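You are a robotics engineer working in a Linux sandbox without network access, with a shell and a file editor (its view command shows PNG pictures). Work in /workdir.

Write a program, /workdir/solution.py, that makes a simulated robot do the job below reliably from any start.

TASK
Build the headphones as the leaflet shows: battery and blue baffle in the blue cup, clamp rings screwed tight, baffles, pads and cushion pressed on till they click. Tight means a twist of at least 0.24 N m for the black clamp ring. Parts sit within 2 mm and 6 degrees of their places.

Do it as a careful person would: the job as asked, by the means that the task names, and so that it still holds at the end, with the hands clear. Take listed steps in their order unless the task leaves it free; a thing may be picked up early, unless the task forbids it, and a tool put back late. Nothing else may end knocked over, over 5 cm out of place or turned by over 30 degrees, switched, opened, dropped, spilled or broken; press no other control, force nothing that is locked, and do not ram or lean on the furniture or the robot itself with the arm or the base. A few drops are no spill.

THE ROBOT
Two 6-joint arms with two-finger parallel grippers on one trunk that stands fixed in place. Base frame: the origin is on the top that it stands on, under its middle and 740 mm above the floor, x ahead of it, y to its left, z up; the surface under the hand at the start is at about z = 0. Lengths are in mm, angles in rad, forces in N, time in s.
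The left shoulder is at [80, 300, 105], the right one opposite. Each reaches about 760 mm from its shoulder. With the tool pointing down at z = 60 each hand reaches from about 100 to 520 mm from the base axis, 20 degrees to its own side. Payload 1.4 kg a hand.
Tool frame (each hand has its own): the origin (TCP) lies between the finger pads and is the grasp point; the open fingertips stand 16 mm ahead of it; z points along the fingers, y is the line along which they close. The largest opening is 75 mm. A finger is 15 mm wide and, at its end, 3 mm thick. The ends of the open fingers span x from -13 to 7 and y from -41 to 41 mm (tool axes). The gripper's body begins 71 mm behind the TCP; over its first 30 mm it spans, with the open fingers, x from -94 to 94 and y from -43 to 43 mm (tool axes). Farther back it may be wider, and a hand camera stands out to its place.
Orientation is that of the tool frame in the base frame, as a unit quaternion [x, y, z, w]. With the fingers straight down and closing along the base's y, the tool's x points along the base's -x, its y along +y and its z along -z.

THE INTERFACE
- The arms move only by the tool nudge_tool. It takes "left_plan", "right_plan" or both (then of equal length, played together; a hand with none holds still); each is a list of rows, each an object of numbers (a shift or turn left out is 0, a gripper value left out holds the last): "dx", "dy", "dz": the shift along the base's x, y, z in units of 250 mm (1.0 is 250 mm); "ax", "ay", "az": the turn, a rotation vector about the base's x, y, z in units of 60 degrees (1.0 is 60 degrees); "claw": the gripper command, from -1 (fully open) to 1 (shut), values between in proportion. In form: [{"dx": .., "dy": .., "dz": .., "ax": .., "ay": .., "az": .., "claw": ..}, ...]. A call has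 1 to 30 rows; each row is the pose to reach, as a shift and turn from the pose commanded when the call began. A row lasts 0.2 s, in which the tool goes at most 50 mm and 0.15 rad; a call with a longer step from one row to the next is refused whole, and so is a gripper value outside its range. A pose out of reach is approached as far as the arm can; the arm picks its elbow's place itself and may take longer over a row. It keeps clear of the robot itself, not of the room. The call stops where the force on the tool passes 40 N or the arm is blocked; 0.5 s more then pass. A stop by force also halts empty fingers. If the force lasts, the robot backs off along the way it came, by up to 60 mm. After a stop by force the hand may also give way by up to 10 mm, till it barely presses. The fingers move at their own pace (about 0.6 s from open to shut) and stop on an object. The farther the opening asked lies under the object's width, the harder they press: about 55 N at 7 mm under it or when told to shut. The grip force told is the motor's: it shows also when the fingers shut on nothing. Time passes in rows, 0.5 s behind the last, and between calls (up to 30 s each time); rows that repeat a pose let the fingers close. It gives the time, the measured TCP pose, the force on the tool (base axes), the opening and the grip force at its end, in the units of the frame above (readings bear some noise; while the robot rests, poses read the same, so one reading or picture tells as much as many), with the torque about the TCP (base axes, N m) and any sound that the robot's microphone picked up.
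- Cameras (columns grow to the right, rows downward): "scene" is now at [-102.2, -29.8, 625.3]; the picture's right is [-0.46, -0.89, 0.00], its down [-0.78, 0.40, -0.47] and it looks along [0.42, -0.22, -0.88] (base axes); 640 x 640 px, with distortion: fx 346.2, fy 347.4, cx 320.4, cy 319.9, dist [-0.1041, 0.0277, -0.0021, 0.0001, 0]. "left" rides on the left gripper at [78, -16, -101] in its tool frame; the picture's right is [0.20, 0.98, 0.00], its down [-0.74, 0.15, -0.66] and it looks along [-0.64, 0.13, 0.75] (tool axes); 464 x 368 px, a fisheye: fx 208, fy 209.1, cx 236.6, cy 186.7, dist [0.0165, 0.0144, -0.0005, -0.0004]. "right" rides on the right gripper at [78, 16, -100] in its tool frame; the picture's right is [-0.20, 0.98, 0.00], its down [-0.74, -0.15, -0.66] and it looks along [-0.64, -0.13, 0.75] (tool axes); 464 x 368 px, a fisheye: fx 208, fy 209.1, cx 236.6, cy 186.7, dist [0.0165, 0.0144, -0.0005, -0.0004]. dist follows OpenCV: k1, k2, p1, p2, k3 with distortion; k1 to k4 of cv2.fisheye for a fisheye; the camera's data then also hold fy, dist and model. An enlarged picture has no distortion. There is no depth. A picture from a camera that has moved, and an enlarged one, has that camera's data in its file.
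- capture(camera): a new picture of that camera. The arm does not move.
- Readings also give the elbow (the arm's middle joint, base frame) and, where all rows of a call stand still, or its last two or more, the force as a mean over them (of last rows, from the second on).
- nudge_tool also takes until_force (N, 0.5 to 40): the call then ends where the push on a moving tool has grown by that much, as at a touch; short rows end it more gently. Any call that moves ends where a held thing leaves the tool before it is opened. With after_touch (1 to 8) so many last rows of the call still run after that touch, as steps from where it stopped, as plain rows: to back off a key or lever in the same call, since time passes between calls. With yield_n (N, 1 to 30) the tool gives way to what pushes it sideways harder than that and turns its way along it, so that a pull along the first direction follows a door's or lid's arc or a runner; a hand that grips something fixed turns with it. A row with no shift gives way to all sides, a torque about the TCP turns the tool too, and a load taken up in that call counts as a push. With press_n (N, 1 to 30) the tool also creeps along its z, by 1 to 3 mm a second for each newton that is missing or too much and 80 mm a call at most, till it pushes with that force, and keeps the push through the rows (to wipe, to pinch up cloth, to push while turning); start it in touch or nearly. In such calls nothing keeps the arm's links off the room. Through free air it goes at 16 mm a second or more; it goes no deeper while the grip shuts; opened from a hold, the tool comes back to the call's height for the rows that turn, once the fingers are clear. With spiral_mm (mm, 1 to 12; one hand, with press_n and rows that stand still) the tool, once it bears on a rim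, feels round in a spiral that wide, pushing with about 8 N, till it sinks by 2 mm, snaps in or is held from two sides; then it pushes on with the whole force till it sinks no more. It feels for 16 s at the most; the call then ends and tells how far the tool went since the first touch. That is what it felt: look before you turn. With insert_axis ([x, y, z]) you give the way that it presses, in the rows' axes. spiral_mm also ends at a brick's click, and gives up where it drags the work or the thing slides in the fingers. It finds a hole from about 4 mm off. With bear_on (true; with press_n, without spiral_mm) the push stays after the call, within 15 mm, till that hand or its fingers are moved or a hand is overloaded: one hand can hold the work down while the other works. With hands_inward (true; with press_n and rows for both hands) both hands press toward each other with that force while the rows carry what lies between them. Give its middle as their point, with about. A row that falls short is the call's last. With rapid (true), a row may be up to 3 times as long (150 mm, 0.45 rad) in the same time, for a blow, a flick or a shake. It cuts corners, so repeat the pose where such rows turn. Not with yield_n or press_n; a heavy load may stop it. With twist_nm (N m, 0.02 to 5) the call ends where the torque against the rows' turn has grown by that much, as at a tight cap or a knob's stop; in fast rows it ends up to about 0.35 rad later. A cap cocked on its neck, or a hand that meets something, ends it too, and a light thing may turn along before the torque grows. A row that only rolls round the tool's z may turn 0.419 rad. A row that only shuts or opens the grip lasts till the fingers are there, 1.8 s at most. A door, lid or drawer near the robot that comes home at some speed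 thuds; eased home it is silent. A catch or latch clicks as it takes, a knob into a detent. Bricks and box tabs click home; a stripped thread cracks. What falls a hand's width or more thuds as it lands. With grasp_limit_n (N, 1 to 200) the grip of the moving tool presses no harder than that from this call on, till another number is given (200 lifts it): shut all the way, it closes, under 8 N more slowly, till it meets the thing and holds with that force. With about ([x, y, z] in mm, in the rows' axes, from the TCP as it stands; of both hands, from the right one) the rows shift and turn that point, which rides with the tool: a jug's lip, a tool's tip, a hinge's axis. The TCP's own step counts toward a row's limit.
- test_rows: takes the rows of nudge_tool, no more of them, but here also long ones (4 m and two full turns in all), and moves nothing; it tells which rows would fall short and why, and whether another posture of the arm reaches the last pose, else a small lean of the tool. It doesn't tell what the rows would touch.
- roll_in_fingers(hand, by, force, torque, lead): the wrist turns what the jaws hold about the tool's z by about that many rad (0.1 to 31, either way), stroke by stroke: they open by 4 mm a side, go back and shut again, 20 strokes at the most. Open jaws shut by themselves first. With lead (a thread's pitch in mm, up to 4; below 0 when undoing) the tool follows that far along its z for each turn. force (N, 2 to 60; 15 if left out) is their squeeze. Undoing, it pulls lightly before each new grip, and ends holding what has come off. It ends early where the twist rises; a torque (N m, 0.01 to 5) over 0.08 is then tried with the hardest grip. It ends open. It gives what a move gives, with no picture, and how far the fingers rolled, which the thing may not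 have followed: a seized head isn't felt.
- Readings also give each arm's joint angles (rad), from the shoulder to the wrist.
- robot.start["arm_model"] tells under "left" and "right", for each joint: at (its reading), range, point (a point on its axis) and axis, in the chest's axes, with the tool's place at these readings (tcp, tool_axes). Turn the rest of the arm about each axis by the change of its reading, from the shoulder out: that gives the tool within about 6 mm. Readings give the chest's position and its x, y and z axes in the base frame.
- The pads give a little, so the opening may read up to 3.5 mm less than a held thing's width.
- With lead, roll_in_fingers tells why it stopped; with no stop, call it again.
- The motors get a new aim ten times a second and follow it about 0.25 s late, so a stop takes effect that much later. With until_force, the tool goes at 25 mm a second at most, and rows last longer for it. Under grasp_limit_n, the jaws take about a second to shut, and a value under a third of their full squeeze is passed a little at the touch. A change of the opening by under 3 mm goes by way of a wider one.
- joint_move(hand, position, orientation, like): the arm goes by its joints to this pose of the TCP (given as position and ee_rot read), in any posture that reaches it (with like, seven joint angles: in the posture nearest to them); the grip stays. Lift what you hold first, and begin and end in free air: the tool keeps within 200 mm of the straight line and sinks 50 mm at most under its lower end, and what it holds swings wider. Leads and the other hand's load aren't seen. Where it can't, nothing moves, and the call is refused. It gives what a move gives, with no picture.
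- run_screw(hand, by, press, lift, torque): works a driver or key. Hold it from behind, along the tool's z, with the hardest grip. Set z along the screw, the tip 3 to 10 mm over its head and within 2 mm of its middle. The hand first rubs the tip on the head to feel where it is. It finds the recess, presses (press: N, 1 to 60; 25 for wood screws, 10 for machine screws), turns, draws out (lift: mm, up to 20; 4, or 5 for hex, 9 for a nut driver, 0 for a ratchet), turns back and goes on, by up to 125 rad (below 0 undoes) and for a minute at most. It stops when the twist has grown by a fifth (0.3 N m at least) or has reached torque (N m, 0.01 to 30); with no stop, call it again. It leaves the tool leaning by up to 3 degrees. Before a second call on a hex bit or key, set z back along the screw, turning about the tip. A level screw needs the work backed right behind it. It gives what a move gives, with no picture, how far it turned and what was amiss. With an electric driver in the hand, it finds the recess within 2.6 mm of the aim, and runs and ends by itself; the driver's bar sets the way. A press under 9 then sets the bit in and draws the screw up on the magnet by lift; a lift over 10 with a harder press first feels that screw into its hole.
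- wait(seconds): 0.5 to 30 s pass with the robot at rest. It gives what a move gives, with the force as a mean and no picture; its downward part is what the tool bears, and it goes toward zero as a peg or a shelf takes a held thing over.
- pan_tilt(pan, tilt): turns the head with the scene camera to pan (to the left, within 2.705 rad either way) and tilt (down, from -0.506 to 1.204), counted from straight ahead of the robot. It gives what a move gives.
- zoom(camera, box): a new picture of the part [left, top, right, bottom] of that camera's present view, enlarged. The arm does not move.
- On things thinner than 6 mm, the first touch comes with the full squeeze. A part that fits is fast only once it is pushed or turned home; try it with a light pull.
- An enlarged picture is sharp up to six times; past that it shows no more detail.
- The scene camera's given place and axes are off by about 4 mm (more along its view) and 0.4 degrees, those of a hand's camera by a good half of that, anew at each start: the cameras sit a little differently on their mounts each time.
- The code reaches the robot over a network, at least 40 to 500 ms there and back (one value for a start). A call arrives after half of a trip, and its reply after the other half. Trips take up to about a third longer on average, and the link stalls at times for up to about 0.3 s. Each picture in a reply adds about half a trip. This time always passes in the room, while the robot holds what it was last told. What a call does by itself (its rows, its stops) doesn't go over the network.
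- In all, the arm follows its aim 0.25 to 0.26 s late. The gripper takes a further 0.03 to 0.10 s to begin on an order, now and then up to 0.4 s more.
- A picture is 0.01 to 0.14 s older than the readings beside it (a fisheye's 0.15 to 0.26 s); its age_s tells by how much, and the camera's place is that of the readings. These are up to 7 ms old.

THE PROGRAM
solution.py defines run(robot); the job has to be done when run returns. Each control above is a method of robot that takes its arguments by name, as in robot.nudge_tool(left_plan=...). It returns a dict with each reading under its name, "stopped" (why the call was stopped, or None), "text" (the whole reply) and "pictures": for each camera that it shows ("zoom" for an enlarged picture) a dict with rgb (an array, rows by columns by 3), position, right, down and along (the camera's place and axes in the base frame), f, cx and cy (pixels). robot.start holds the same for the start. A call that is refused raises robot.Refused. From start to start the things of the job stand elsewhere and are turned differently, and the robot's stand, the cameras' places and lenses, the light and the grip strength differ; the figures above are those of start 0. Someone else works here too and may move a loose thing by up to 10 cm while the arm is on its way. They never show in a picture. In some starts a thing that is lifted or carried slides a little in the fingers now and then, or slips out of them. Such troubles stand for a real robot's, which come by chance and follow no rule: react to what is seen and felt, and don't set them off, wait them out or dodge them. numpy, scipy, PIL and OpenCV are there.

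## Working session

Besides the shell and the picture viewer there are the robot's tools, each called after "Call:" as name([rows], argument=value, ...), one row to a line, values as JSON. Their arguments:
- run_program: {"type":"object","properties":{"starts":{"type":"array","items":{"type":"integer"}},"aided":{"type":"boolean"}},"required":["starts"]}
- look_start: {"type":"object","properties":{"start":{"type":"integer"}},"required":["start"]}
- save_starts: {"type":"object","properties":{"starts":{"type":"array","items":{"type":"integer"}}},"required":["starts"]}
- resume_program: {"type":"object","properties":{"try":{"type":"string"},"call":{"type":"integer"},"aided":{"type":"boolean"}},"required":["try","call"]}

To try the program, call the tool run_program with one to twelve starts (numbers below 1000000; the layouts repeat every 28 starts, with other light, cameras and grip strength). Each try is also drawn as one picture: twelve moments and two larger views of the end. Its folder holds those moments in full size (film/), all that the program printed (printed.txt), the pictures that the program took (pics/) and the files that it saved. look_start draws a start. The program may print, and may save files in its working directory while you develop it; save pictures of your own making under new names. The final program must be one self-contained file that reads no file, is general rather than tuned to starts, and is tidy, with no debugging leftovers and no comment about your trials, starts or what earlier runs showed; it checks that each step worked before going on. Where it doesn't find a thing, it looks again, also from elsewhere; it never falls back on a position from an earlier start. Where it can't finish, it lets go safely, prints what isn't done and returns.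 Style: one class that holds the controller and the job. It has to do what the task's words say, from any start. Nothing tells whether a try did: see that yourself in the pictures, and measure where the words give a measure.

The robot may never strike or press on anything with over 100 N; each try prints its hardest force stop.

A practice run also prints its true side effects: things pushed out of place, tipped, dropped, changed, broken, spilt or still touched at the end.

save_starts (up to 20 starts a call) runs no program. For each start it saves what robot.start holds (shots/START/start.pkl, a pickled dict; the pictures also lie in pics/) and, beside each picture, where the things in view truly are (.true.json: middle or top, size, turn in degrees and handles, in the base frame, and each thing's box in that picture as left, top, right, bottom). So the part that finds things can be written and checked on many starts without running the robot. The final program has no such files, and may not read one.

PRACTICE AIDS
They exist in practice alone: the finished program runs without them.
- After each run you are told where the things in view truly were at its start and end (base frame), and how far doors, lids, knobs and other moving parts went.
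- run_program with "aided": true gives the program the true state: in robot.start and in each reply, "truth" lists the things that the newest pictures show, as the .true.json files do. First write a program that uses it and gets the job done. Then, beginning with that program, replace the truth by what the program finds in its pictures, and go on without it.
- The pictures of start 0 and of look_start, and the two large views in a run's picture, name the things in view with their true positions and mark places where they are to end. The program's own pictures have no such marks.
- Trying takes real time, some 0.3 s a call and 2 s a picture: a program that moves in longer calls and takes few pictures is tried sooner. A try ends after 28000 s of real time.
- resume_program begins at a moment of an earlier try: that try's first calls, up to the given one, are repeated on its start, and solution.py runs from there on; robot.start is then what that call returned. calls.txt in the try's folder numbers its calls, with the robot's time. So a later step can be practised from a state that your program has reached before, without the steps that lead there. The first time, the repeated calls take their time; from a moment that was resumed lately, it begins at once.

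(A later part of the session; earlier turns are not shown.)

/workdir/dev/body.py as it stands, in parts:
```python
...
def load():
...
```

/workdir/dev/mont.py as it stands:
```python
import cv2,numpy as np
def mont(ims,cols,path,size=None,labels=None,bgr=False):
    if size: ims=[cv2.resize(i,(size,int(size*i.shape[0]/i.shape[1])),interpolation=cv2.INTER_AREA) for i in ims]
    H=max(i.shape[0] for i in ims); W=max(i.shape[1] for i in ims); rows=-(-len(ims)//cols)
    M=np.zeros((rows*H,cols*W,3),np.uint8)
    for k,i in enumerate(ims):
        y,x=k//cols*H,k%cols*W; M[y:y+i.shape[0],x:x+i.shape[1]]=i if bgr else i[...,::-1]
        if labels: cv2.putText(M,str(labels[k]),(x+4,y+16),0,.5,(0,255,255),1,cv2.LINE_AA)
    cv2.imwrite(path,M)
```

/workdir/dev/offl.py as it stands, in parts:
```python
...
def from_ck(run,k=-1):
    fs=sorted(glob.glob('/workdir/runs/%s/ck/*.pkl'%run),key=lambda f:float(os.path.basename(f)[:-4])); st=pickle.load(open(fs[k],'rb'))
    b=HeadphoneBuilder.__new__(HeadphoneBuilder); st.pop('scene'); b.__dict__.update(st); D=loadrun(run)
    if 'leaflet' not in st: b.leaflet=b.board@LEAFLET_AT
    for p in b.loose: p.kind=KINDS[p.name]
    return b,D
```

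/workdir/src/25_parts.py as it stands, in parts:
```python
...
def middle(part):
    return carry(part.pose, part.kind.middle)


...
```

```bash
cd /workdir; cat src/70_look.py src/80_find.py; cat dev/lab.py
```

```text
    # ------------------------------------------------------------ looking

    def picture(self, camera, view, point=None, radius=None):
        """A new picture from the camera of a view: all of it, or enlarged on a ball round a point."""
        if point is None:
            lens = self.call('capture', camera=camera)['pictures'][camera]
        else:
            size = np.array(view.lens['rgb'].shape[1::-1])
            half = min(radius * view.lens['f'] / norm(point - view.pose[:3, 3]), size.min() / 2)
            middle = np.clip(project(view, point), half, size - half)
            box = np.r_[middle - half, middle + half].round().astype(int).tolist()
            lens = self.call('zoom', camera=camera, box=box)['pictures']['zoom']
        return Record(lens=lens, pose=camera_pose(lens) if camera == 'scene' else view.pose, blockers=[],
                      softened={}, rgb=cv2.GaussianBlur(lens['rgb'].astype(np.float32), (0, 0), .7))

    def look(self, arm, point=None, radius=None):
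        """A picture from a hand."""
        view = self.picture(arm.name, Record(lens=arm.lens, pose=self.tool(arm) @ arm.mount), point, radius)
        view.blockers = [lambda points: hand_distance(carry(arm.mount @ inv(view.pose), points), arm.opening) - .6]
        return view

    def face(self, point):
        """Turns the head toward a point and takes a picture."""
        x, y, z = point - self.robot.start['pictures']['scene']['position'] * [1, 0, 1]
        self.call('pan_tilt', pan=float(np.arctan2(y, x + 60)), tilt=float(min(np.arctan2(-z, np.hypot(x, y)), 1.2)))
        return self.picture('scene', None)

    def find_fingers(self, arm):
        """Corrects the camera's place on the hand by where it sees the open fingertips, till that is done well."""
        if arm.fingers < .85:
            T, rows = self.tool(arm), tip_outline(75)
            view = self.look(arm, carry(T, TIP / 2), 52)
            starts = [slide(view, rows, pose(depth * view.pose[:3, 2]) @ T, 9)[0] for depth in range(-8, 9, 4)]
            found = max((fit(view, rows, start, spread(3, 3, 4, .003, .003, .003), (5, 3, 2, 1.5), mean=T)
                         for start in starts), key=lambda found: found.score)
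            if found.score > arm.fingers:
                arm.mount, arm.fingers = inv(found.pose) @ view.pose, found.score
        return arm.fingers > .6

    def forget(self, arm, share):
        """The local rest of an arm's error changes as the arm moves: lets go of a share of it."""
        local, keep = slice(arm.span.stop - 6, arm.span.stop), np.ones(33)
        keep[local] = 1 - share
        self.error, self.doubt = self.error * keep, self.doubt * np.outer(keep, keep)
        self.doubt[local, local] += spread(*ARM_SIGMAS[9:]) * (1 - (1 - share) ** 2)

    def fix(self, arm, view, enough=.45):
        """Corrects the errors of an arm and of the frame by where the arm's view shows the frame, if that fit scores
        enough.  Tells whether it does."""
        T, model, tool = self.frame_pose(), frame_shape(self.models), self.tool(arm)
        slope = np.array([twist(inv(T) @ tool @ inv(self.tool(arm, error=error)) @ self.frame_pose(error))
                          for error in self.error + 1e-4 * np.eye(33)]).T / 1e-4
        prior, rows = slope @ self.doubt @ slope.T, outline(view, model, T)
        reach = 5 + 2 * np.sqrt(np.diag(prior) @ [1, 1, 0, 0, 0, 100 ** 2])

        def best(first, others, reach):
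            return max((fit(view, rows, start, prior * 4, reaches, mean=T)
                        for start in [first] + [slide(view, rows, other, reach)[0] for other in others]
                        for reaches in ((8, 5, 3, 2, 1.5), (3, 2, 1.5))), key=lambda found: found.score)

        found = best(T, [T], reach)
        for hops in HOPS @ np.linalg.cholesky(prior).T:
            if found.score < enough + .12:  # it may have caught on neighbouring edges
                near = found.pose if found.score > .4 else T
                found = best(found.pose, [near @ pose(hop[:3], hop[3:]) for hop in hops], reach + 10)
        found = fit(view, model, found.pose, prior, (2, 1.5), mean=T)
        if found.score < enough or found.count < 25:
            return False
        gain = self.doubt @ slope.T @ inv(prior)
        self.error = self.error + gain @ twist(inv(T) @ found.pose)
        self.doubt = self.doubt - gain @ (prior - inv(inv(prior) + found.info)) @ gain.T
        view.pose = self.tool(arm) @ arm.mount
        return True

    def watch(self, arm, place, share, part=None):
        """Fixes the frame by a close view of a place, after a wide one if the arm has moved much or the place is
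        the band, which looks the same all along.  Returns the close view, and whether the frame was made out."""
        fixed = False
        for close in (False, True) if share == 1 or place == 'band' else (True,):
            self.forget(arm, .3 if fixed else share)
            point = carry(self.place_pose(place), OVER) if close else None
            view = self.look(arm, point, 90 if place == 'band' else 60)
            if part:
                view.blockers.append(blocker(part.kind.model, self.tool(arm) @ arm.held if arm.part else part.pose))
            fixed |= self.fix(arm, view)
        del view.blockers[1:]
        if not fixed:
            self.doubt[30:, 30:] += spread(2, 2, .02)
        return view, fixed

    def calibrate(self, arm):
        """Learns how an arm and its camera truly stand, from views of the cups in several postures."""
        near, far = sorted(TINT, key=lambda place: norm(self.place_pose(place)[:2, 3] - arm.chain.base))
        fixes = 0
        for place, roll in (near, .01), (far, .8), (near, -.9), (far, -.5), (near, .6):
            point = carry(self.place_pose(place), OVER)
            try:
                self.hover([arm], point, (65, 110, 170), roll)
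            except Setback:
                self.recover()
                continue
            self.forget(arm, 1)
            if self.find_fingers(arm) and self.fix(arm, self.look(arm), .6):
                self.forget(arm, .3)
                fixes += self.fix(arm, self.look(arm, point, 60), .72)
            if fixes == 3:
                arm.calibrated = True
                return
        raise Setback(f'the {arm.name} hand does not make out the cups')

    def surroundings(self, part):
        """What may hide a part."""
        return [blocker(model, T) for model, T in self.obstacles(part)[1:] if norm(T[:3, 3] - middle(part)) < 110]

    def see(self, arm, part):
        """Finds a loose part from close by.  Returns its pose as the arm sees it."""
        kind = part.kind
        view = self.look(arm, middle(part), kind.radius + 22)
        view.blockers += self.surroundings(part)
        found = locate(view, kind, [part.pose], 14, SEEN_SIGMAS, .82)
        if found.score < .7 or not part.sure:
            other = locate(view, kind, self.guesses(kind, middle(part)), 14, SEEN_SIGMAS, .82)
            found = other if other.score > found.score + .04 * part.sure else found
        if found.score < .45:
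            self.drop(part)
            self.search(self.look(arm), self.table_points(middle(part) - 130, middle(part) + 130))
            raise Setback(f'the {part.name} is not where it was')
        if tilt(found.pose) < .1:
            found = favour(view, kind, found, levelled(kind, found.pose), (5, 5, 5, .003, .003, .05))
        seen = aligned(kind, found.pose, part.pose)
        lying = self.rest(kind, seen)
        propped = (seen - lying)[2, 3] > (0 if self.place_at(middle(part)) else 10)
        part.pose, part.sure, part.merit = seen if propped else lying, True, 2
        return seen

    def feel(self, arm):
        if abs(arm.opening + 1 - arm.width) > 5:
            raise Setback(f'the {arm.part.name} is not in the fingers')

    def check_hold(self, arm, view):
        """Notices if the part in a hand has slid or swung between the fingers."""
        self.feel(arm)
        part, tool = arm.part, self.tool(arm)
        part.pose = tool @ arm.held
        view.blockers += self.surroundings(part)
        found = locate(view, part.kind, [part.pose], 6, (1.5, 1.5, 1.5, .05, .05, .05))
        if 0 < found.score < .4:
            swung = [tool @ pose(TIP, (0, angle, 0)) @ pose(-TIP) @ arm.held for angle in np.arange(-6, 7) / 4]
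            found = locate(view, part.kind, swung, 12, (3, 3, 3, .1, .1, .1))
        clear = found.score > .5 and found.count > 15
        if clear and favour(view, part.kind, found, part.pose, (.1, .1, .1, .002, .002, .002)) is found:
            slid = norm(change(aligned(part.kind, part.pose, found.pose), found.pose) * LEVER)
            part.pose, arm.held = found.pose, inv(tool) @ found.pose
            if slid > 35:
                raise Setback(f'the {part.name} has slid in the fingers')

    def sight(self, arm, place, share):
        """Looks at a place and at the part held over it.  Returns the tool's pose at which that part is seated."""
        kind = arm.part.kind
        view, fixed = self.watch(arm, place, share, arm.part)
        self.check_hold(arm, view)
        if not fixed and share == 1:
            raise Setback(f'the place of the {arm.part.name} is not to be made out')
        return aligned(kind, self.place_pose(place) @ kind.seat, self.tool(arm) @ arm.held) @ inv(arm.held)

    def examine(self, arm, part, place, share):
        """Finds how a part lies at its place.  Tells whether it is seated there."""
        kind = part.kind
        view = self.watch(arm, place, share, part)[0]
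        if len(kind.model.label):
            view = self.look(arm, middle(part), kind.radius + 12)
        view.blockers += self.surroundings(part)
        seat = aligned(kind, self.place_pose(place) @ kind.seat @ pose((0, 0, kind.proud)), part.pose)
        found = locate(view, kind, [part.pose, seat, pose((0, 0, kind.entry)) @ seat], 6, (2, 2, 2, .05, .05, .05))
        found = favour(view, kind, found, seat, (1, 1, .05, .002, .002, .02))
        part.pose, part.sure = max(found.pose, self.rest(kind, found.pose), key=lambda T: T[2, 3]), found.score > .4
        off = change(aligned(kind, seat, found.pose), found.pose)
        return part.sure and max(norm(off[:2]) / kind.play, off[2] / (1.2 + kind.proud / 3), norm(off[3:]) / .06) < 1

    # ------------------------------------------------------------ finding things

    def table_points(self, low, high):
        """A grid on the board and the table between two corners, but for the cups and the leaflet."""
        points = grid(low, high)
        points[:, 2] = BOARD_TOP * on_board(self.board, points)
        x, y, _ = abs(carry(inv(self.place_pose('blue')), points) + [0, 66, 0]).T
        ahead, aside, _ = carry(inv(self.leaflet), points).T
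        return points[(np.hypot(x, y - 66) > 45) & ((ahead < -12) | (abs(aside) > 220))]

    def in_sight(self, view, points):
        """Which points are in a view and not behind an arm."""
        camera = view.pose[:3, 3]
        seen = in_frame(view, project(view, points), 25)
        links = np.vstack([self.body(arm, arm.q) for arm in self.arms]) - camera
        links = links[norm(links, axis=1) > 150]
        rays, lengths = unit(points - camera), norm(points - camera, axis=1)
        for link in links:
            along = np.clip(rays @ link, 0, lengths)
            seen &= link @ link + along * (along - 2 * rays @ link) > 40 ** 2
        seen[seen] = unblocked(view, points[seen])
        return seen

    def fit_frame(self, view, guesses):
        found = locate(view, Record(model=frame_shape(BARE), symmetry=1), guesses, 25, (15, 15, 8, .01, .01, .08))
        T = found.pose
        ray = T[:3, 3] - view.pose[:3, 3]
        return pose(T[:3, 3] + ray * (BOARD_TOP - T[2, 3]) / ray[2]) @ yaw(np.arctan2(T[1, 0], T[0, 0])), found.score

    def find_leaflet(self, view):
        """Finds where along the board's far edge the leaflet stands, by its print."""
        y, z = np.mgrid[-270:270:2., 110:280:4.]
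        grey = sample(view.rgb, project(view, carry(self.board @ LEAFLET_AT, np.stack([0 * y, y, z], -1)))).mean(-1)
        ink = abs(np.diff(grey)).mean(1)
        sums = np.convolve(np.minimum(ink, np.median(ink)), np.ones(205), 'valid')
        self.leaflet = self.board @ LEAFLET_AT @ pose((0, y[sums.argmax() + 102, 0], 0))

    def find_frame(self):
        """Finds the headphone frame by its dark cups: first roughly, then with the arms out of the way."""
        for y in 0, -250, 250:
            whole = self.face(np.array([330., y, 0]))
            points = grid((120, -600), (520, 600)) + OVER + [0, 0, BOARD_TOP]
            spots = likely_spots(whole, CUP, points[in_frame(whole, project(whole, points))])
            for _, (point, _) in zip(range(5), spots):
                view = self.picture('scene', whole, point + [50, 0, 0], 210)
                guesses = [pose((*point[:2], BOARD_TOP)) @ yaw(angle) @ inv(PLACES[place])
                           for place in TINT for angle in (0, -.15, .15)]
                board, score = self.fit_frame(view, guesses)
                if score > .3:
                    self.board, self.leaflet = board, board @ LEAFLET_AT
                    self.make_homes()
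                    for arm in self.arms:
                        self.park(arm)
                    whole = self.face(board[:3, 3])
                    self.board, score = self.fit_frame(self.picture('scene', whole, board[:3, 3], 160), [board])
                    if score > .6:
                        self.find_leaflet(whole)
                        self.doubt[30:, 30:] = spread(1, 1, .01)
                        return
                    break
        self.board = None
        raise Setback('the headphone frame is not to be seen')

    def guesses(self, kind, point):
        """The ways in which a part may lie at a point: flat, tipped over a near edge of the board, or awry in a cup."""
        tips, in_cup = [np.eye(4)], self.place_at(point) in TINT
        for angle in np.arange(0, 8, 1 if in_cup else 2) * pi / 4:
            out, axis = (self.board @ yaw(angle))[:3, :2].T
            if in_cup or np.diff(on_board(self.board, point + np.outer([-kind.radius - 6, 14], out)) * 1) < 0:
                tips += [pose(turn=axis * np.arctan(slope / kind.radius)) for slope in (5, 10, 17)]
        turns = np.arange(12 // kind.symmetry or 1) * pi / 6
        return [self.rest(kind, pose(point) @ tip @ yaw(angle) @ pose(turn=(0, lean, 0)) @ pose(-kind.middle))
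                for tip in tips for angle in turns for lean in kind.leans]

    def missing(self, name):
        return sum(step[0] == name for step in self.steps) - sum(part.name == name for part in self.loose)

    def note(self, name, T, merit):
        """Enters a part that was seen, unless better ones were seen in its place or of its kind."""
        kind = KINDS[name]
        part = Record(name=name, kind=kind, pose=T, merit=merit, sure=False)
        rivals = [other for other in self.loose if norm(middle(other) - middle(part)) < max(kind.slim, other.kind.slim)]
        if all(other.merit < merit for other in rivals):
            self.loose = [other for other in self.loose if not any(other is rival for rival in rivals)] + [part]
            if self.missing(name) < 0:
                self.drop(min((other for other in self.loose if other.name == name), key=lambda other: other.merit))

    def drop(self, part):
        self.loose = [other for other in self.loose if other is not part]

    def search(self, view, points):
        """Notes the parts that a view shows at some points.  Tells which of the points it shows."""
        seen = self.in_sight(view, points)
        for name, kind in KINDS.items():
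            spots = likely_spots(view, kind, points[seen] + [0, 0, .8 * kind.height], self.board)
            for _, (point, likeness) in zip(range(3 * (name in dict(self.steps))), spots):
                if any(norm(middle(part) - point) < part.kind.slim + 8 and part.merit > 1.45 for part in self.loose):
                    continue
                found = locate(view, kind, self.guesses(kind, point), kind.radius / 3 + 5, (5, 5, 5, .05, .05, .2))
                T = found.pose
                for _ in range(2):
                    ray = T[:3, 3] - view.pose[:3, 3]
                    T = pose(ray * (self.rest(kind, T) - T)[2, 3] / ray[2]) @ T
                if found.score > .3 and found.score + likeness > 1.15:
                    self.note(name, T, found.score + likeness)
        return seen

    def survey(self, wanted):
        """Looks for the parts: from the head, then with the hands where the head can't see and, if one of the
        wanted kind is still missing, everywhere."""
        for arm in self.arms:
            self.park(arm)
        points = self.table_points((-70, self.board[1, 3] - 500), (660, self.board[1, 3] + 500))
        whole, unseen = self.face(self.board[:3, 3]), np.ones(len(points), bool)
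        for x, y in product((-220, 80), (-300, 0, 300)):
            unseen &= ~self.search(self.picture('scene', whole, carry(self.board, np.array([x, y, 0])), 230), points)
        for todo, names in (unseen, list(KINDS)), (np.ones(len(points), bool), [wanted]):
            todo &= (points[:, 0] > -20) & (points[:, 0] < 620) & (abs(points[:, 1] - self.board[1, 3]) < 450)
            while todo.sum() > 150 and any(self.missing(name) > 0 for name in names):
                few = points[todo][::todo.sum() // 300 + 1]
                point = few[np.exp(-(norm(few[:, None] - few, axis=-1) / 90) ** 2).sum(1).argmax()]
                gap = norm(points - point, axis=1)
                todo &= gap > 50
                try:
                    arm = self.hover(self.arms, point, (110, 150))
                except Setback:
                    self.recover()
                else:
                    todo[gap < 220] &= ~self.search(self.look(arm), points[gap < 220]) | (gap[gap < 220] > 170)
from core import *
import time,traceback
NAMES={'battery':'battery','module':'module','felt':'felt','blue baffle':'blue baffle','red baffle':'red baffle','driver':'driver','grille':'grille','clamp':'ring','ear pad':'pad','cushion':'cushion'}
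D6=np.array([1,1,1,57.3,57.3,57.3])
def kind_of(t): return next((n for k,n in NAMES.items() if k in t['name']),None)
def true_pose(t):
    n=kind_of(t); return pose(t['centre'])@yaw(np.radians(t['yaw'])+(pi/2 if n=='cushion' else 0))@pose(-KINDS[n].middle)
class Base(HeadphoneBuilder):
    def __init__(s,robot):
        s.start_log(robot); super().__init__(robot)
    def start_log(s,robot):
        s.log=[]; s.views=[]; s.truth=robot.start.get('truth'); s.n=int(os.getcwd().split('start')[-1].split('_')[0]); s.f=open('log.txt','w'); s.tag=''
    def p(s,*a): print('[%d %.0f]'%(len(s.log),s.readings['time_s']),*a,file=s.f,flush=True)
    def call(s,c,**k):
        r=super().call(c,**k)
        if r.get('truth'): s.truth=r['truth']
        s.log.append(dict(c=c,k=k,r={a:b for a,b in r.items() if a!='pictures'},q=[a.q for a in s.arms],aim=[a.aim for a in s.arms]))
        known=('taken','time_s','left_','right_','chest','head','text','pictures','truth','stopped')
        ex={a:b for a,b in r.items() if not a.startswith(known) and 'joints allow' not in a and 'times; it has' not in a}
        if c!='test_rows' and (ex or r.get('stopped')): s.p('  !',c,r.get('stopped'),ex)
        if c=='test_rows' and 'fall short' in r['text']: s.p('  ! test',r['text'][:160])
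        return r
    def picture(s,camera,view,point=None,radius=None):
        v=super().picture(camera,view,point,radius); v.i=len(s.log); v.raw=v.lens['rgb']; s.last_view=v; fn=sys._getframe(2).f_code.co_name
        arm=[a for a in s.arms if a.name==camera]
        s.views.append(dict(i=v.i,cam=camera,pose=v.pose,lens={k:x for k,x in v.lens.items() if k!='rgb'},tag=s.tag,fn=fn,point=point,qs=[a.q for a in s.arms],error=s.error,truth=s.truth,**(dict(q=arm[0].q,tool=s.tool(arm[0]),mount=arm[0].mount,opening=arm[0].opening,held=arm[0].held) if arm else {})))
        return v
    def show(s,v,items,tag=''): cv2.imwrite('v%03d_%s.jpg'%(v.i,tag),drawv(v,items,1,v.rgb.shape[0]!=640)[...,::-1],[1,88])
    def save(s): pickle.dump(dict(log=s.log,views=s.views,board=s.board,error=s.error,doubt=s.doubt,chains=[a.chain for a in s.arms]),open('data.pkl','wb'))

def loadrun(name):
    d='/workdir/runs/'+name; D=Record(**pickle.load(open(d+'/data.pkl','rb'))); D.dir=d; D.n=int(name.split('start')[-1].split('_')[0]); return D
def getv(D,m):
    f=sorted(glob.glob(D.dir+'/pics/*.png'),key=lambda f:int(os.path.basename(f).split('_')[0]))[-len(D.views):][[x['i'] for x in D.views].index(m['i'])]; raw=cv2.imread(f)[...,::-1].copy()
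    v=Record(**m); v.raw=raw; v.lens=dict(v.lens,rgb=raw); v.rgb=cv2.GaussianBlur(raw.astype(np.float32),(0,0),.7); v.blockers=[]; v.softened={}
    if 'tool' in m: v.blockers=[lambda p:hand_distance(carry(inv(m['tool']),p),m['opening'])-.6]
    return v

STATE=('error','doubt','arms','board','leaflet','loose','models','steps','clicked','shunned')
class Lab(Base):
    """the real program with logging, pictures and checkpoints"""
    stop_at=None; patience=5
    @classmethod
    def make(cls,robot):
        if robot.start['time_s']<1: return cls(robot)
        b=cls.__new__(cls); b.start_log(robot); b.robot=robot
        fs=glob.glob('/workdir/runs/*_start%d/ck/*.pkl'%b.n); f=min(fs,key=lambda f:(round(abs(float(os.path.basename(f)[:-4])-robot.start['time_s']),1),-os.path.getmtime(f)))
        st=pickle.load(open(f,'rb')); robot.start.setdefault('pictures',{})['scene']=st.pop('scene'); b.__dict__.update(st); b.read(robot.start); b.p('resumed',f,b.steps[:1]); b.resumed=True
        if 'leaflet' not in st: b.leaflet=b.board@LEAFLET_AT
        for p in b.loose: p.kind=KINDS[p.name]
        return b
    def ck(s):
        os.makedirs('ck',exist_ok=True); st={k:getattr(s,k) for k in STATE}; st['scene']={'position':s.robot.start['pictures']['scene']['position']}
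        pickle.dump(st,open('ck/%.1f.pkl'%s.readings['time_s'],'wb'))
    def attempt(s,action,*a):
        if action.__name__=='prepare' and getattr(s,'resumed',0): return
        if s.stop_at is not None and len(STEPS)-len(s.steps)>=s.stop_at and a: raise Setback('stop_at')
        if a: s.call('wait',seconds=.5); s.ck()
        s.p('STEP',action.__name__,*a,'cpu %.0f'%time.process_time()); s.tag=str(a[0] if a else '')
        n=[0]
        def act(*a):
            try: return action(*a)
            except Setback as e:
                s.p('SETBACK',e,[f.name for f in traceback.extract_tb(e.__traceback__)][2:-1]); n[0]+=1
                if n[0]>=s.patience: raise KeyError('patience')
                raise
        return super().attempt(act,*a)
    def near(s,name,p,r=60): return [(t['centre'],t['tilt']) for t in s.truth or [] if kind_of(t)==name and norm(np.array(t['centre'][:2])-p[:2])<r]
    def fit_frame(s,v,g): r=super().fit_frame(v,g); s.p('frame',r[0][:2,3],'%.2f %.2f'%(np.degrees(np.arctan2(r[0][1,0],r[0][0,0])),r[1])); return r
    def survey(s,w):
        n=len(s.views); super().survey(w); s.p('survey',len(s.views)-n,'views; missing',{k:s.missing(k) for k in KINDS if s.missing(k)},[(p.name,round(float(p.merit),2)) for p in s.loose if p.merit<1.4])
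    def find_fingers(s,arm): m=arm.mount; r=super().find_fingers(arm); s.p('fingers',arm.name,r,change(m,arm.mount)[:3],'%.2f'%arm.fingers); return r
    def fix(s,arm,v,*a):
        place=min(PLACES,key=lambda p:norm((s.place_pose(p)-s.tool(arm))[:2,3])); wide=v.lens.get('model')=='fisheye'
        T=inv(s.place_pose(place))@s.tool(arm); r=super().fix(arm,v,*a); d=change(T,inv(s.place_pose(place))@s.tool(arm))*D6
        s.p(' fix','W' if wide else 'c',place,r,'%.2f %d'%(LAST[0].score,LAST[0].count),d[:3].round(1),'%.1f'%norm(d[3:]),'F',(s.error[30:]*[1,1,57.3]).round(1))
        s.views[-1].update(fixed=v.pose,frame=s.frame_pose(),left=len(s.steps))
        if wide or not arm.part: s.show(v,[(frame_shape(s.models),s.frame_pose())],'fix')
        return r
    def see(s,arm,part):
        P=part.pose; n=len(s.views); s.first=None
        try: r=super().see(arm,part); s.p(' see',part.name,arm.name,'%.2f'%LAST[0].score,(change(P,r)*D6).round(1),'tilt %.0f'%np.degrees(tilt(r)),'dz %.1f'%(r-s.rest(part.kind,r))[2,3]); s.views[-1].update(name=part.name,found=r,guess=P); s.show(s.last_view,[(part.kind.model,r)],'see'); return r
        except Setback: s.p(' see FAILED',part.name,middle(part),s.near(part.name,middle(part),150)); raise
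    def approach(s,part,goal):
        o,seen,stop=r=super().approach(part,goal); s.p(' option',o.arm.name,'cost %.1f pick %.1f pitch %.2f'%(o.cost,o.pick,tilt(o.hold@pose(turn=(pi,0,0)))),'at',middle(part).round(),'stop',None if stop is None else stop[:3,3].round()); return r
    def lift(s,a):
        H=a.held; part=a.part; super().lift(a); s.p(' held %.2f'%LAST[0].score,(change(H,a.held)*D6).round(1),a.opening); s.views[-1].update(name=part.name,found=s.tool(a)@a.held); s.show(s.last_view,[(part.kind.model,s.tool(a)@a.held)],'held')
    def check_hold(s,arm,v):
        H=arm.held
        try: super().check_hold(arm,v)
        finally:
            s.hold_score=LAST[0].score
            if arm.held is not H: s.p(' SLID',(change(H,arm.held)*D6).round(1))
    def sight(s,arm,place,share):
        try: T=super().sight(arm,place,share); s.p(' off %.2f'%s.hold_score,(change(T@arm.held,s.tool(arm)@arm.held)*D6).round(1)); return T
        finally: v=s.last_view; v.blockers=v.blockers[:1]; s.show(v,[(arm.part.kind.model,s.tool(arm)@arm.held)],'sight')
    def examine(s,arm,part,place,share):
        r=super().examine(arm,part,place,share); K=part.kind; S=aligned(K,s.place_pose(place)@K.seat,part.pose)
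        s.p('EXAMINE',part.name,r,'%.2f'%LAST[0].score,(change(S,part.pose)*D6).round(1),s.near(part.name,S[:3,3])); s.show(s.last_view,[(K.model,part.pose)],'exam'); return r
    def grip_ring(s,arm,place,share):
        r=super().grip_ring(arm,place,share); s.p(' ring',arm.name,arm.opening,[(t['name'][:6],t['centre'],t['yaw']) for t in s.truth or [] if ('clamp' in t['name'] or 'baffle' in t['name']) and norm(np.array(t['centre'][:2])-s.place_pose(place)[:2,3])<30]); return r
    def follow(s,arm,path,*a,**k):
        q=arm.q; r=super().follow(arm,path,*a,**k)
        if 'twist_nm' in k: s.p(' stroke',k['twist_nm'],r,'dq6 %.2f'%(arm.q[5]-q[5]),s.readings[arm.name+'_torque'],s.readings[arm.name+'_force'])
        return r
import core
LAST=[None]; _fit=core.fit
def _logged(*a,**k): LAST[0]=_fit(*a,**k); return LAST[0]
core.fit=_logged
def lab_run(robot,stop_at=None,cls=Lab):
    b=cls.make(robot); b.stop_at=stop_at
    try: b.build()
    except Exception: b.p(traceback.format_exc()[-1200:])
    finally:
        b.p('END cpu %.0f'%time.process_time(),b.steps[:1]); b.save(); robot.pan_tilt(pan=2.5,tilt=-.5)
```

```bash
cd /workdir; ls runs/038*/ shots/24/pics; cat runs/038*/log.txt | head -80; python3 - <<E
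import json,glob
for f in glob.glob('shots/24/pics/*scene*.true.json'):
    for t in json.load(open(f)): print(t if not isinstance(t,dict) else {k:t[k] for k in t if k!='box'})
E
```

```text
runs/038_start136/:
calls.txt
ck
data.pkl
film
film.png
log.txt
pics
printed.txt
solution.py
tests.pkl
v007_see.jpg
v015_see.jpg
v019_see.jpg
v027_see.jpg
v032_see.jpg
v037_see.jpg

shots/24/pics:
000_left.json
000_left.png
000_left.true.json
000_right.json
000_right.png
000_right.true.json
000_scene.json
000_scene.png
000_scene.true.json
[0 336] resumed /workdir/runs/037_start136/ck/336.4.pkl [('felt', 'blue')]
[1 338] STEP assemble felt blue cpu 1
[7 353]  see felt left 1.00 [-6.7 10.6  2.7  1.7 -0.3 -0. ] tilt 0 dz 3.3
[8 353]   ! test left hand would fall short: row 7 (row 7: the arm would meet the robot's body; short by 11.0 mm and 0.0 rad; no clear posture reaches the last pose from here; i
[8 353] SETBACK no way for the arm to get there ['approach', 'approach']
[15 366]  see felt left 1.00 [-1.   1.4  3.6 -0.   0.   0. ] tilt 0 dz 3.6
[15 366] PULLS 3 [np.float64(9.9), np.float64(11.2), np.float64(12.9)]
[15 366] 0 -0.7          -         -   -1g:4/7    7g:5/5     6g:ok     4g:ok     3g:ok     2g:ok     1g:ok     1g:ok    1g:5/6         -
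[15 366] 0 -0.6          -         -    -5:4/9     6:5/9      6:ok    2:6/10   -1:6/20   -4:6/19   -5:6/25    -5:5/3    -3:4/6         -
[15 366] 0 -0.5          -         -         -     0:4/5     6:5/5    0:6/25   -4:6/36         -         -         -   -7:4/10         -
[15 366] 0 -0.4          -         -         -    -4:4/8     5:5/9   -1:6/31         -         -         -         -         -         -
[15 366] 0 -0.2          -         -         -         -    -3:4/8    -3:5/9         -         -         -         -         -         -
[15 366] 0  0.0          -         -         -         -         -    -2:4/9         -         -         -         -         -         -
[15 366] 9 -0.7          -         -    4g:4/4     9g:ok     9g:ok     9g:ok     8g:ok     8g:ok     7g:ok     7g:ok    6g:5/4    0g:4/4
[15 366] 9 -0.6          -         -    0g:4/6   10g:5/3     8g:ok     5g:ok      3:ok     1g:ok     0g:ok    0g:6/6    1g:5/3    -3:4/7
[15 366] 9 -0.5          -         -    -5:4/7     6:5/7      8:ok    3:6/11    0:6/22   -4:6/24   -5:6/29   -5:6/36    -3:4/5         -
[15 366] 9 -0.4          -         -         -     1:4/3      7:ok    2:6/24   -3:6/39         -         -         -   -7:4/10         -
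[15 366] 9 -0.2          -         -         -    -6:4/7     3:5/9   -2:6/34         -         -         -         -         -         -
[15 366] 9  0.0          -         -         -         -    -5:4/7    -4:4/3         -         -         -         -         -         -
[15 366] 13 -0.7          -   -7g:3/4    6g:4/2    10g:ok    10g:ok    11g:ok    11g:ok    11g:ok    10g:ok    10g:ok    9g:5/2    0g:4/3
[15 366] 13 -0.6          -         -    1g:4/4    11g:ok     9g:ok     7g:ok      5:ok     4g:ok     3g:ok     3g:ok    3g:5/2     0:4/3
[15 366] 13 -0.5          -         -    -2:4/6     9:5/4      9:ok     5:6/5    1:6/14   -1:6/14   -3:6/21   -2:6/26    -1:5/2    -5:3/2
[15 366] 13 -0.4          -         -    -6:4/8     4:5/7      8:ok    3:6/20   -1:6/34   -6:6/36         -    -7:5/7    -4:4/8         -
[15 366] 13 -0.2          -         -         -    -4:4/6     6:5/6   -2:6/32         -         -         -         -         -         -
[15 366] 13  0.0          -         -         -         -    -2:4/5    -5:5/5         -         -         -         -         -         -
[19 403]  see felt left 1.00 [ 1.1 -1.6  3.6  0.   0.   0. ] tilt 0 dz 3.6
[19 403] PULLS 2 [np.float64(11.5), np.float64(18.2)]
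[20 403]   ! test left hand would fall short: row 6 (row 6: the arm would meet the robot's body; short by 25.0 mm and 0.0 rad; no clear posture reaches the last pose from here; i
[20 403] SETBACK no way for the arm to get there ['approach', 'approach']
[27 419]  see felt left 1.00 [-0.8  1.2  3.2  0.  -0.  -0. ] tilt 0 dz 3.2
[27 419] PULLS 0 []
[27 419] SETBACK no way for the arm to get there ['approach', 'approach']
[32 430]  see felt left 1.00 [-0.4 -0.4  3.1 -0.  -0.   0. ] tilt 0 dz 3.1
[32 430] PULLS 0 []
[32 430] SETBACK no way for the arm to get there ['approach', 'approach']
[37 442]  see felt left 1.00 [ 0.6 -0.3  3.4  0.   0.  -0. ] tilt 0 dz 3.4
[37 442] PULLS 0 []
[37 442] SETBACK no way for the arm to get there ['approach', 'approach']
[37 442] (o.cost,o.pick,tilt(o.hold@pose(turn=(pi,0,0)))),'at',middle(part).round(),'stop',None if stop is None else stop[:3,3].round()); return r
                  ~~~~~~~~~~~~~~~~^^^^^^^^^^^
  File "SRC", line 1474, in approach
    option, known = self.travel(options), part.sure
                    ~~~~~~~~~~~^^^^^^^^^
  File "SRC", line 1111, in travel
    raise Setback('no way for the arm to get there')
RuntimeError: no way for the arm to get there

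During handling of the above exception, another exception occurred:

Traceback (most recent call last):
  File "/workdir/dev/lab.py", line 112, in lab_run
    try: b.build()
         ~~~~~~~^^
  File "SRC", line 1750, in build
    self.do_steps()
    ~~~~~~~~~~~~~^^
  File "SRC", line 1744, in do_steps
    self.attempt(self.assemble, name, place)
    ~~~~~~~~~~~~^^^^^^^^^^^^^^^^^^^^^^^^^^^^
  File "/workdir/dev/lab.py", line 67, in attempt
    return super().attempt(act,*a)
           ~~~~~~~~~~~~~~~^^^^^^^^
  File "SRC", line 1715, in attempt
    return action(*arguments)
  File "/workdir/dev/lab.py", line 65, in act
    if n[0]>=s.patience: raise KeyError('patience')
                         ^^^^^^^^^^^^^^^^^^^^^^^^^^
KeyError: 'patience'

[37 442] END cpu 43 [('felt', 'blue')]
time_s
things
```

```bash
cd /workdir; cat dev/offl.py; cat dev/fk; cat dev/core.py | head -40; ls runs/037_start136/ | head -80; ls runs/037_start136/ck
```

```text
import sys; sys.path.insert(0,'/workdir/dev')
from lab import *
def from_ck(run,k=-1):
    fs=sorted(glob.glob('/workdir/runs/%s/ck/*.pkl'%run),key=lambda f:float(os.path.basename(f)[:-4])); st=pickle.load(open(fs[k],'rb'))
    b=HeadphoneBuilder.__new__(HeadphoneBuilder); st.pop('scene'); b.__dict__.update(st); D=loadrun(run)
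    if 'leaflet' not in st: b.leaflet=b.board@LEAFLET_AT
    for p in b.loose: p.kind=KINDS[p.name]
    return b,D
#!/bin/bash
# fk seed layouts...
cd /workdir/dev; export OMP_NUM_THREADS=1 OPENBLAS_NUM_THREADS=1; s=$1; shift
echo "$@" | tr ' ' '\n' | xargs -P 2 -n 1 python3 fake.py $s 2>&1 | sort -n | cut -c1-${W:-420}
import glob,pickle,sys,os
_src=''.join(open(f).read() for f in sorted(glob.glob('/workdir/src/*.py')))
import linecache; linecache.cache['SRC']=(len(_src),None,_src.splitlines(True),'SRC'); exec(compile(_src,'SRC','exec'))
from mont import mont
np.set_printoptions(precision=2,suppress=True,linewidth=220)
def V(c):
    v=Record(lens={k:c[k] for k in c if k!='rgb'},raw=c['rgb'],rgb=cv2.GaussianBlur(c['rgb'].astype(np.float32),(0,0),.7),pose=axes_pose(c['position'],[c['right'],c['down'],c['along']]),blockers=[])
    return v
def drawv(v,items,scale=1.5,flip=True):
    im=cv2.resize(np.clip(getattr(v,'raw',v.rgb),0,255).astype(np.uint8),None,fx=scale,fy=scale,interpolation=cv2.INTER_CUBIC)
    for m,T in items:
        rows=outline(v,m,T) if isinstance(m,Record) else m
        if not len(rows): continue
        for u,w in zip((project(v,carry(T,rows[:,:3]))+.5)*scale-.5,rows[:,6:9]): cv2.circle(im,(int(u[0]*16),int(u[1]*16)),12,(0,255,0) if w.any() else (255,0,255),-1,cv2.LINE_AA,4)
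    return np.ascontiguousarray(im[::-1,::-1]) if flip else im
def loadv(tag):
    C=[]
    for n in(2,22,23,14):
        for p in pickle.load(open(f'/workdir/runs/006_start{n}/data.pkl','rb'))['pics']:
            if tag in p['tag']: v=V(p); v.n=n; v.P=p['P']; v.tag=p['tag']; v.true=[t for t in p['truth'] if norm(np.array(t['centre'])-p['P'])<3]; C.append(v)
    return C
def bundle(C,build,g,free,its=6,prior=spread(20,20,20,.1,.1,.1),reaches=(4,3,2,2,1.5,1.5,1.5,1.5,1.5,1.5),quiet=False):
    """C: views with .T ; build(g dict)->shape"""
    g=dict(g); ng=len(free); h=np.array([.01]*3+[1e-4]*3)
    def pts(m,v,T,idx,flip):
        e=m.edges[idx]; sight=unit(e[:,:3]-carry(inv(T),v.pose[:3,3])); side=unit(np.cross(e[:,3:6],sight))*flip
        return e[:,:3]+e[:,12:13]*side
    for it in range(its):
        n=ng+6*len(C); A=np.zeros((n,n)); B=np.zeros(n); rs=[]; m=build(g); ms=[]
        for k in free:
            for d in(.002,-.002,.0002,-.0002):
                mm=build({**g,k:g[k]+d})
                if len(mm.edges)==len(m.edges): break
            ms.append((mm,d))
        for k,v in enumerate(C):
            T=v.T; rows=outline(v,m,T,2000); U,N,ok=find_edges(v,rows,T,reaches[it]); ok=ok>1.5; rows,U,N=rows[ok],U[ok],N[ok]
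            e=m.edges; sight=unit(e[:,:3]-carry(inv(T),v.pose[:3,3])); side=unit(np.cross(e[:,3:6],sight)); fl=np.where(dot(side,e[:,6:9]+e[:,9:12])<0,-1,1)[:,None]
            from scipy.spatial import cKDTree
            idx=cKDTree(e[:,:3]+e[:,12:13]*side*fl).query(rows[:,:3])[1]
            f=lambda x,mm:dot(project(v,carry(T@pose(x[:3],x[3:]),pts(mm,v,T,idx,fl[idx])))-U,N)
calls.txt
ck
data.pkl
film
film.png
log.txt
pics
printed.txt
solution.py
v016_fix.jpg
v017_fix.jpg
v020_fix.jpg
v021_fix.jpg
v024_fix.jpg
v025_fix.jpg
v032_fix.jpg
v036_fix.jpg
v037_fix.jpg
v041_fix.jpg
v042_fix.jpg
v046_fix.jpg
v047_fix.jpg
v064_see.jpg
v066_see.jpg
v072_held.jpg
v075_fix.jpg
v076_sight.jpg
v078_sight.jpg
v080_sight.jpg
v085_exam.jpg
v085_fix.jpg
v093_see.jpg
v095_see.jpg
v099_held.jpg
v102_fix.jpg
v103_sight.jpg
v105_sight.jpg
v107_sight.jpg
v112_exam.jpg
v112_fix.jpg
v118_see.jpg
v120_see.jpg
v125_held.jpg
v144_fix.jpg
v145_fix.jpg
v152_see.jpg
v154_see.jpg
v160_held.jpg
v163_fix.jpg
v164_sight.jpg
v166_sight.jpg
v169_sight.jpg
v174_exam.jpg
v174_fix.jpg
v181_see.jpg
v189_see.jpg
v194_see.jpg
v199_see.jpg
v204_see.jpg
v209_see.jpg
v214_see.jpg
130.6.pkl
171.8.pkl
217.4.pkl
336.4.pkl
```

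View /workdir/shots/24/pics/000_scene.png

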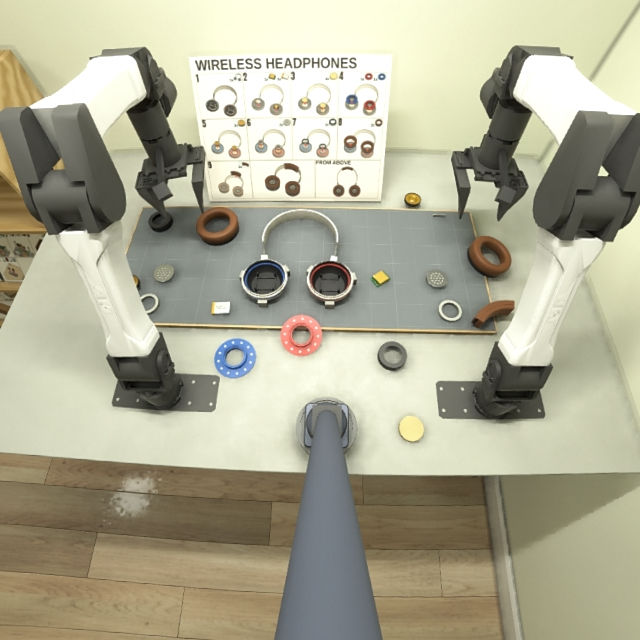

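```bash
cd /workdir; python3 - <<E
import json,glob
d=json.load(open('shots/24/pics/000_scene.true.json'))
for t in d['things']: print({k:t[k] for k in t if k!='box'})
E
cat > /tmp/t.py <<E
from offl import *
b,D=from_ck('037_start136')
print(b.board[:3,3],np.degrees(np.arctan2(b.board[1,0],b.board[0,0])))
for p in b.loose: print(p.name,middle(p),p.sure)
print(b.error)
E
PYTHONPATH=$PYTHONPATH:dev python3 /tmp/t.py
```

```text
{'name': 'pouch battery', 'centre': [228.0, 215.0, 17.0], 'size': [36.0, 26.0, 9.0], 'yaw': -86.0, 'tilt': 0, 'foot_top_z': [12.0, 21.0]}
{'name': 'radio module', 'centre': [308.0, -106.0, 17.0], 'size': [36.0, 26.0, 9.0], 'yaw': -53.0, 'tilt': 0, 'foot_top_z': [12.0, 21.0]}
{'name': 'gold driver', 'centre': [278.0, 419.0, 20.0], 'size': [40.0, 40.0, 16.0], 'yaw': -66.0, 'tilt': 0, 'foot_top_z': [12.0, 29.0]}
{'name': 'steel grille', 'centre': [308.0, 353.0, 19.0], 'size': [45.0, 45.0, 6.0], 'yaw': -90.0, 'tilt': 0, 'foot_top_z': [16.0, 22.0]}
{'name': 'felt disc', 'centre': [6.0, -148.0, 4.0], 'size': [44.0, 43.0, 8.0], 'yaw': 17.0, 'tilt': 0, 'foot_top_z': [0.0, 8.0]}
{'name': 'gold driver', 'centre': [540.0, -197.0, 8.0], 'size': [40.0, 40.0, 16.0], 'yaw': 30.0, 'tilt': 0, 'foot_top_z': [0.0, 17.0]}
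{'name': 'steel grille', 'centre': [308.0, -223.0, 19.0], 'size': [45.0, 45.0, 6.0], 'yaw': -90.0, 'tilt': 0, 'foot_top_z': [16.0, 22.0]}
{'name': 'blue baffle', 'centre': [130.0, 177.0, 6.0], 'size': [80.0, 80.0, 11.0], 'yaw': 164.0, 'tilt': 0, 'foot_top_z': [0.0, 11.0]}
{'name': 'black clamp ring', 'centre': [454.0, 398.0, 20.0], 'size': [54.0, 53.0, 15.0], 'yaw': -41.0, 'tilt': 0, 'foot_top_z': [12.0, 27.0]}
{'name': 'brown ear pad', 'centre': [434.0, 255.0, 27.0], 'size': [95.0, 93.0, 29.0], 'yaw': -90.0, 'tilt': 0, 'foot_top_z': [12.0, 41.0]}
{'name': 'red baffle', 'centre': [176.0, 52.0, 14.0], 'size': [80.0, 80.0, 11.0], 'yaw': 178.0, 'tilt': 13, 'foot_top_z': [0.0, 29.0]}
{'name': 'black clamp ring', 'centre': [140.0, -121.0, 8.0], 'size': [54.0, 53.0, 15.0], 'yaw': 69.0, 'tilt': 0, 'foot_top_z': [0.0, 15.0]}
{'name': 'brown ear pad', 'centre': [367.0, -346.0, 25.0], 'size': [95.0, 93.0, 29.0], 'yaw': 143.0, 'tilt': 13, 'foot_top_z': [-4.0, 53.0]}
{'name': 'headband cushion', 'centre': [226.0, -322.0, 28.0], 'size': [96.0, 31.0, 31.0], 'yaw': -66.0, 'tilt': 0, 'foot_top_z': [12.0, 43.0]}
{'name': 'headphone frame', 'centre': [358.0, 65.0, 28.0], 'size': [224.0, 232.0, 31.0], 'yaw': -90.0, 'tilt': 0, 'foot_top_z': [12.0, 43.0]}
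{'name': 'grey work board', 'centre': [350.0, 65.0, 16.0], 'size': [800.0, 320.0, 32.0], 'yaw': -90.0, 'tilt': 0, 'foot_top_z': [0.0, 32.0]}
[351.19  65.43  12.  ] -0.010612788737214067
grille [ 301.99 -218.12   19.11] False
ring [ 136.9 -117.8    7.9] False
pad [ 359.49 -338.93   25.99] False
cushion [ 221.8  -315.44   27.74] False
blue baffle [127.4  175.94   5.09] False
red baffle [172.37  52.91  15.19] False
grille [302.94 349.75  18.93] False
felt [138.04 345.15   4.53] False
driver [273.97 415.01  20.13] False
driver [ 531.33 -193.02    8.04] False
pad [427.02 252.77  27.05] False
ring [446.93 393.61  19.84] False
[ 0.    0.02 -0.01  0.04 -0.02  0.16 -1.67 14.99  0.85  1.18 -0.01  0.7  -0.    0.   -0.   -0.    0.01 -0.01  0.06  0.03  0.05 -0.28  0.08 -0.49 -0.09  0.19  0.38 -0.    0.   -0.    0.06 -0.79 -0.  ]
```

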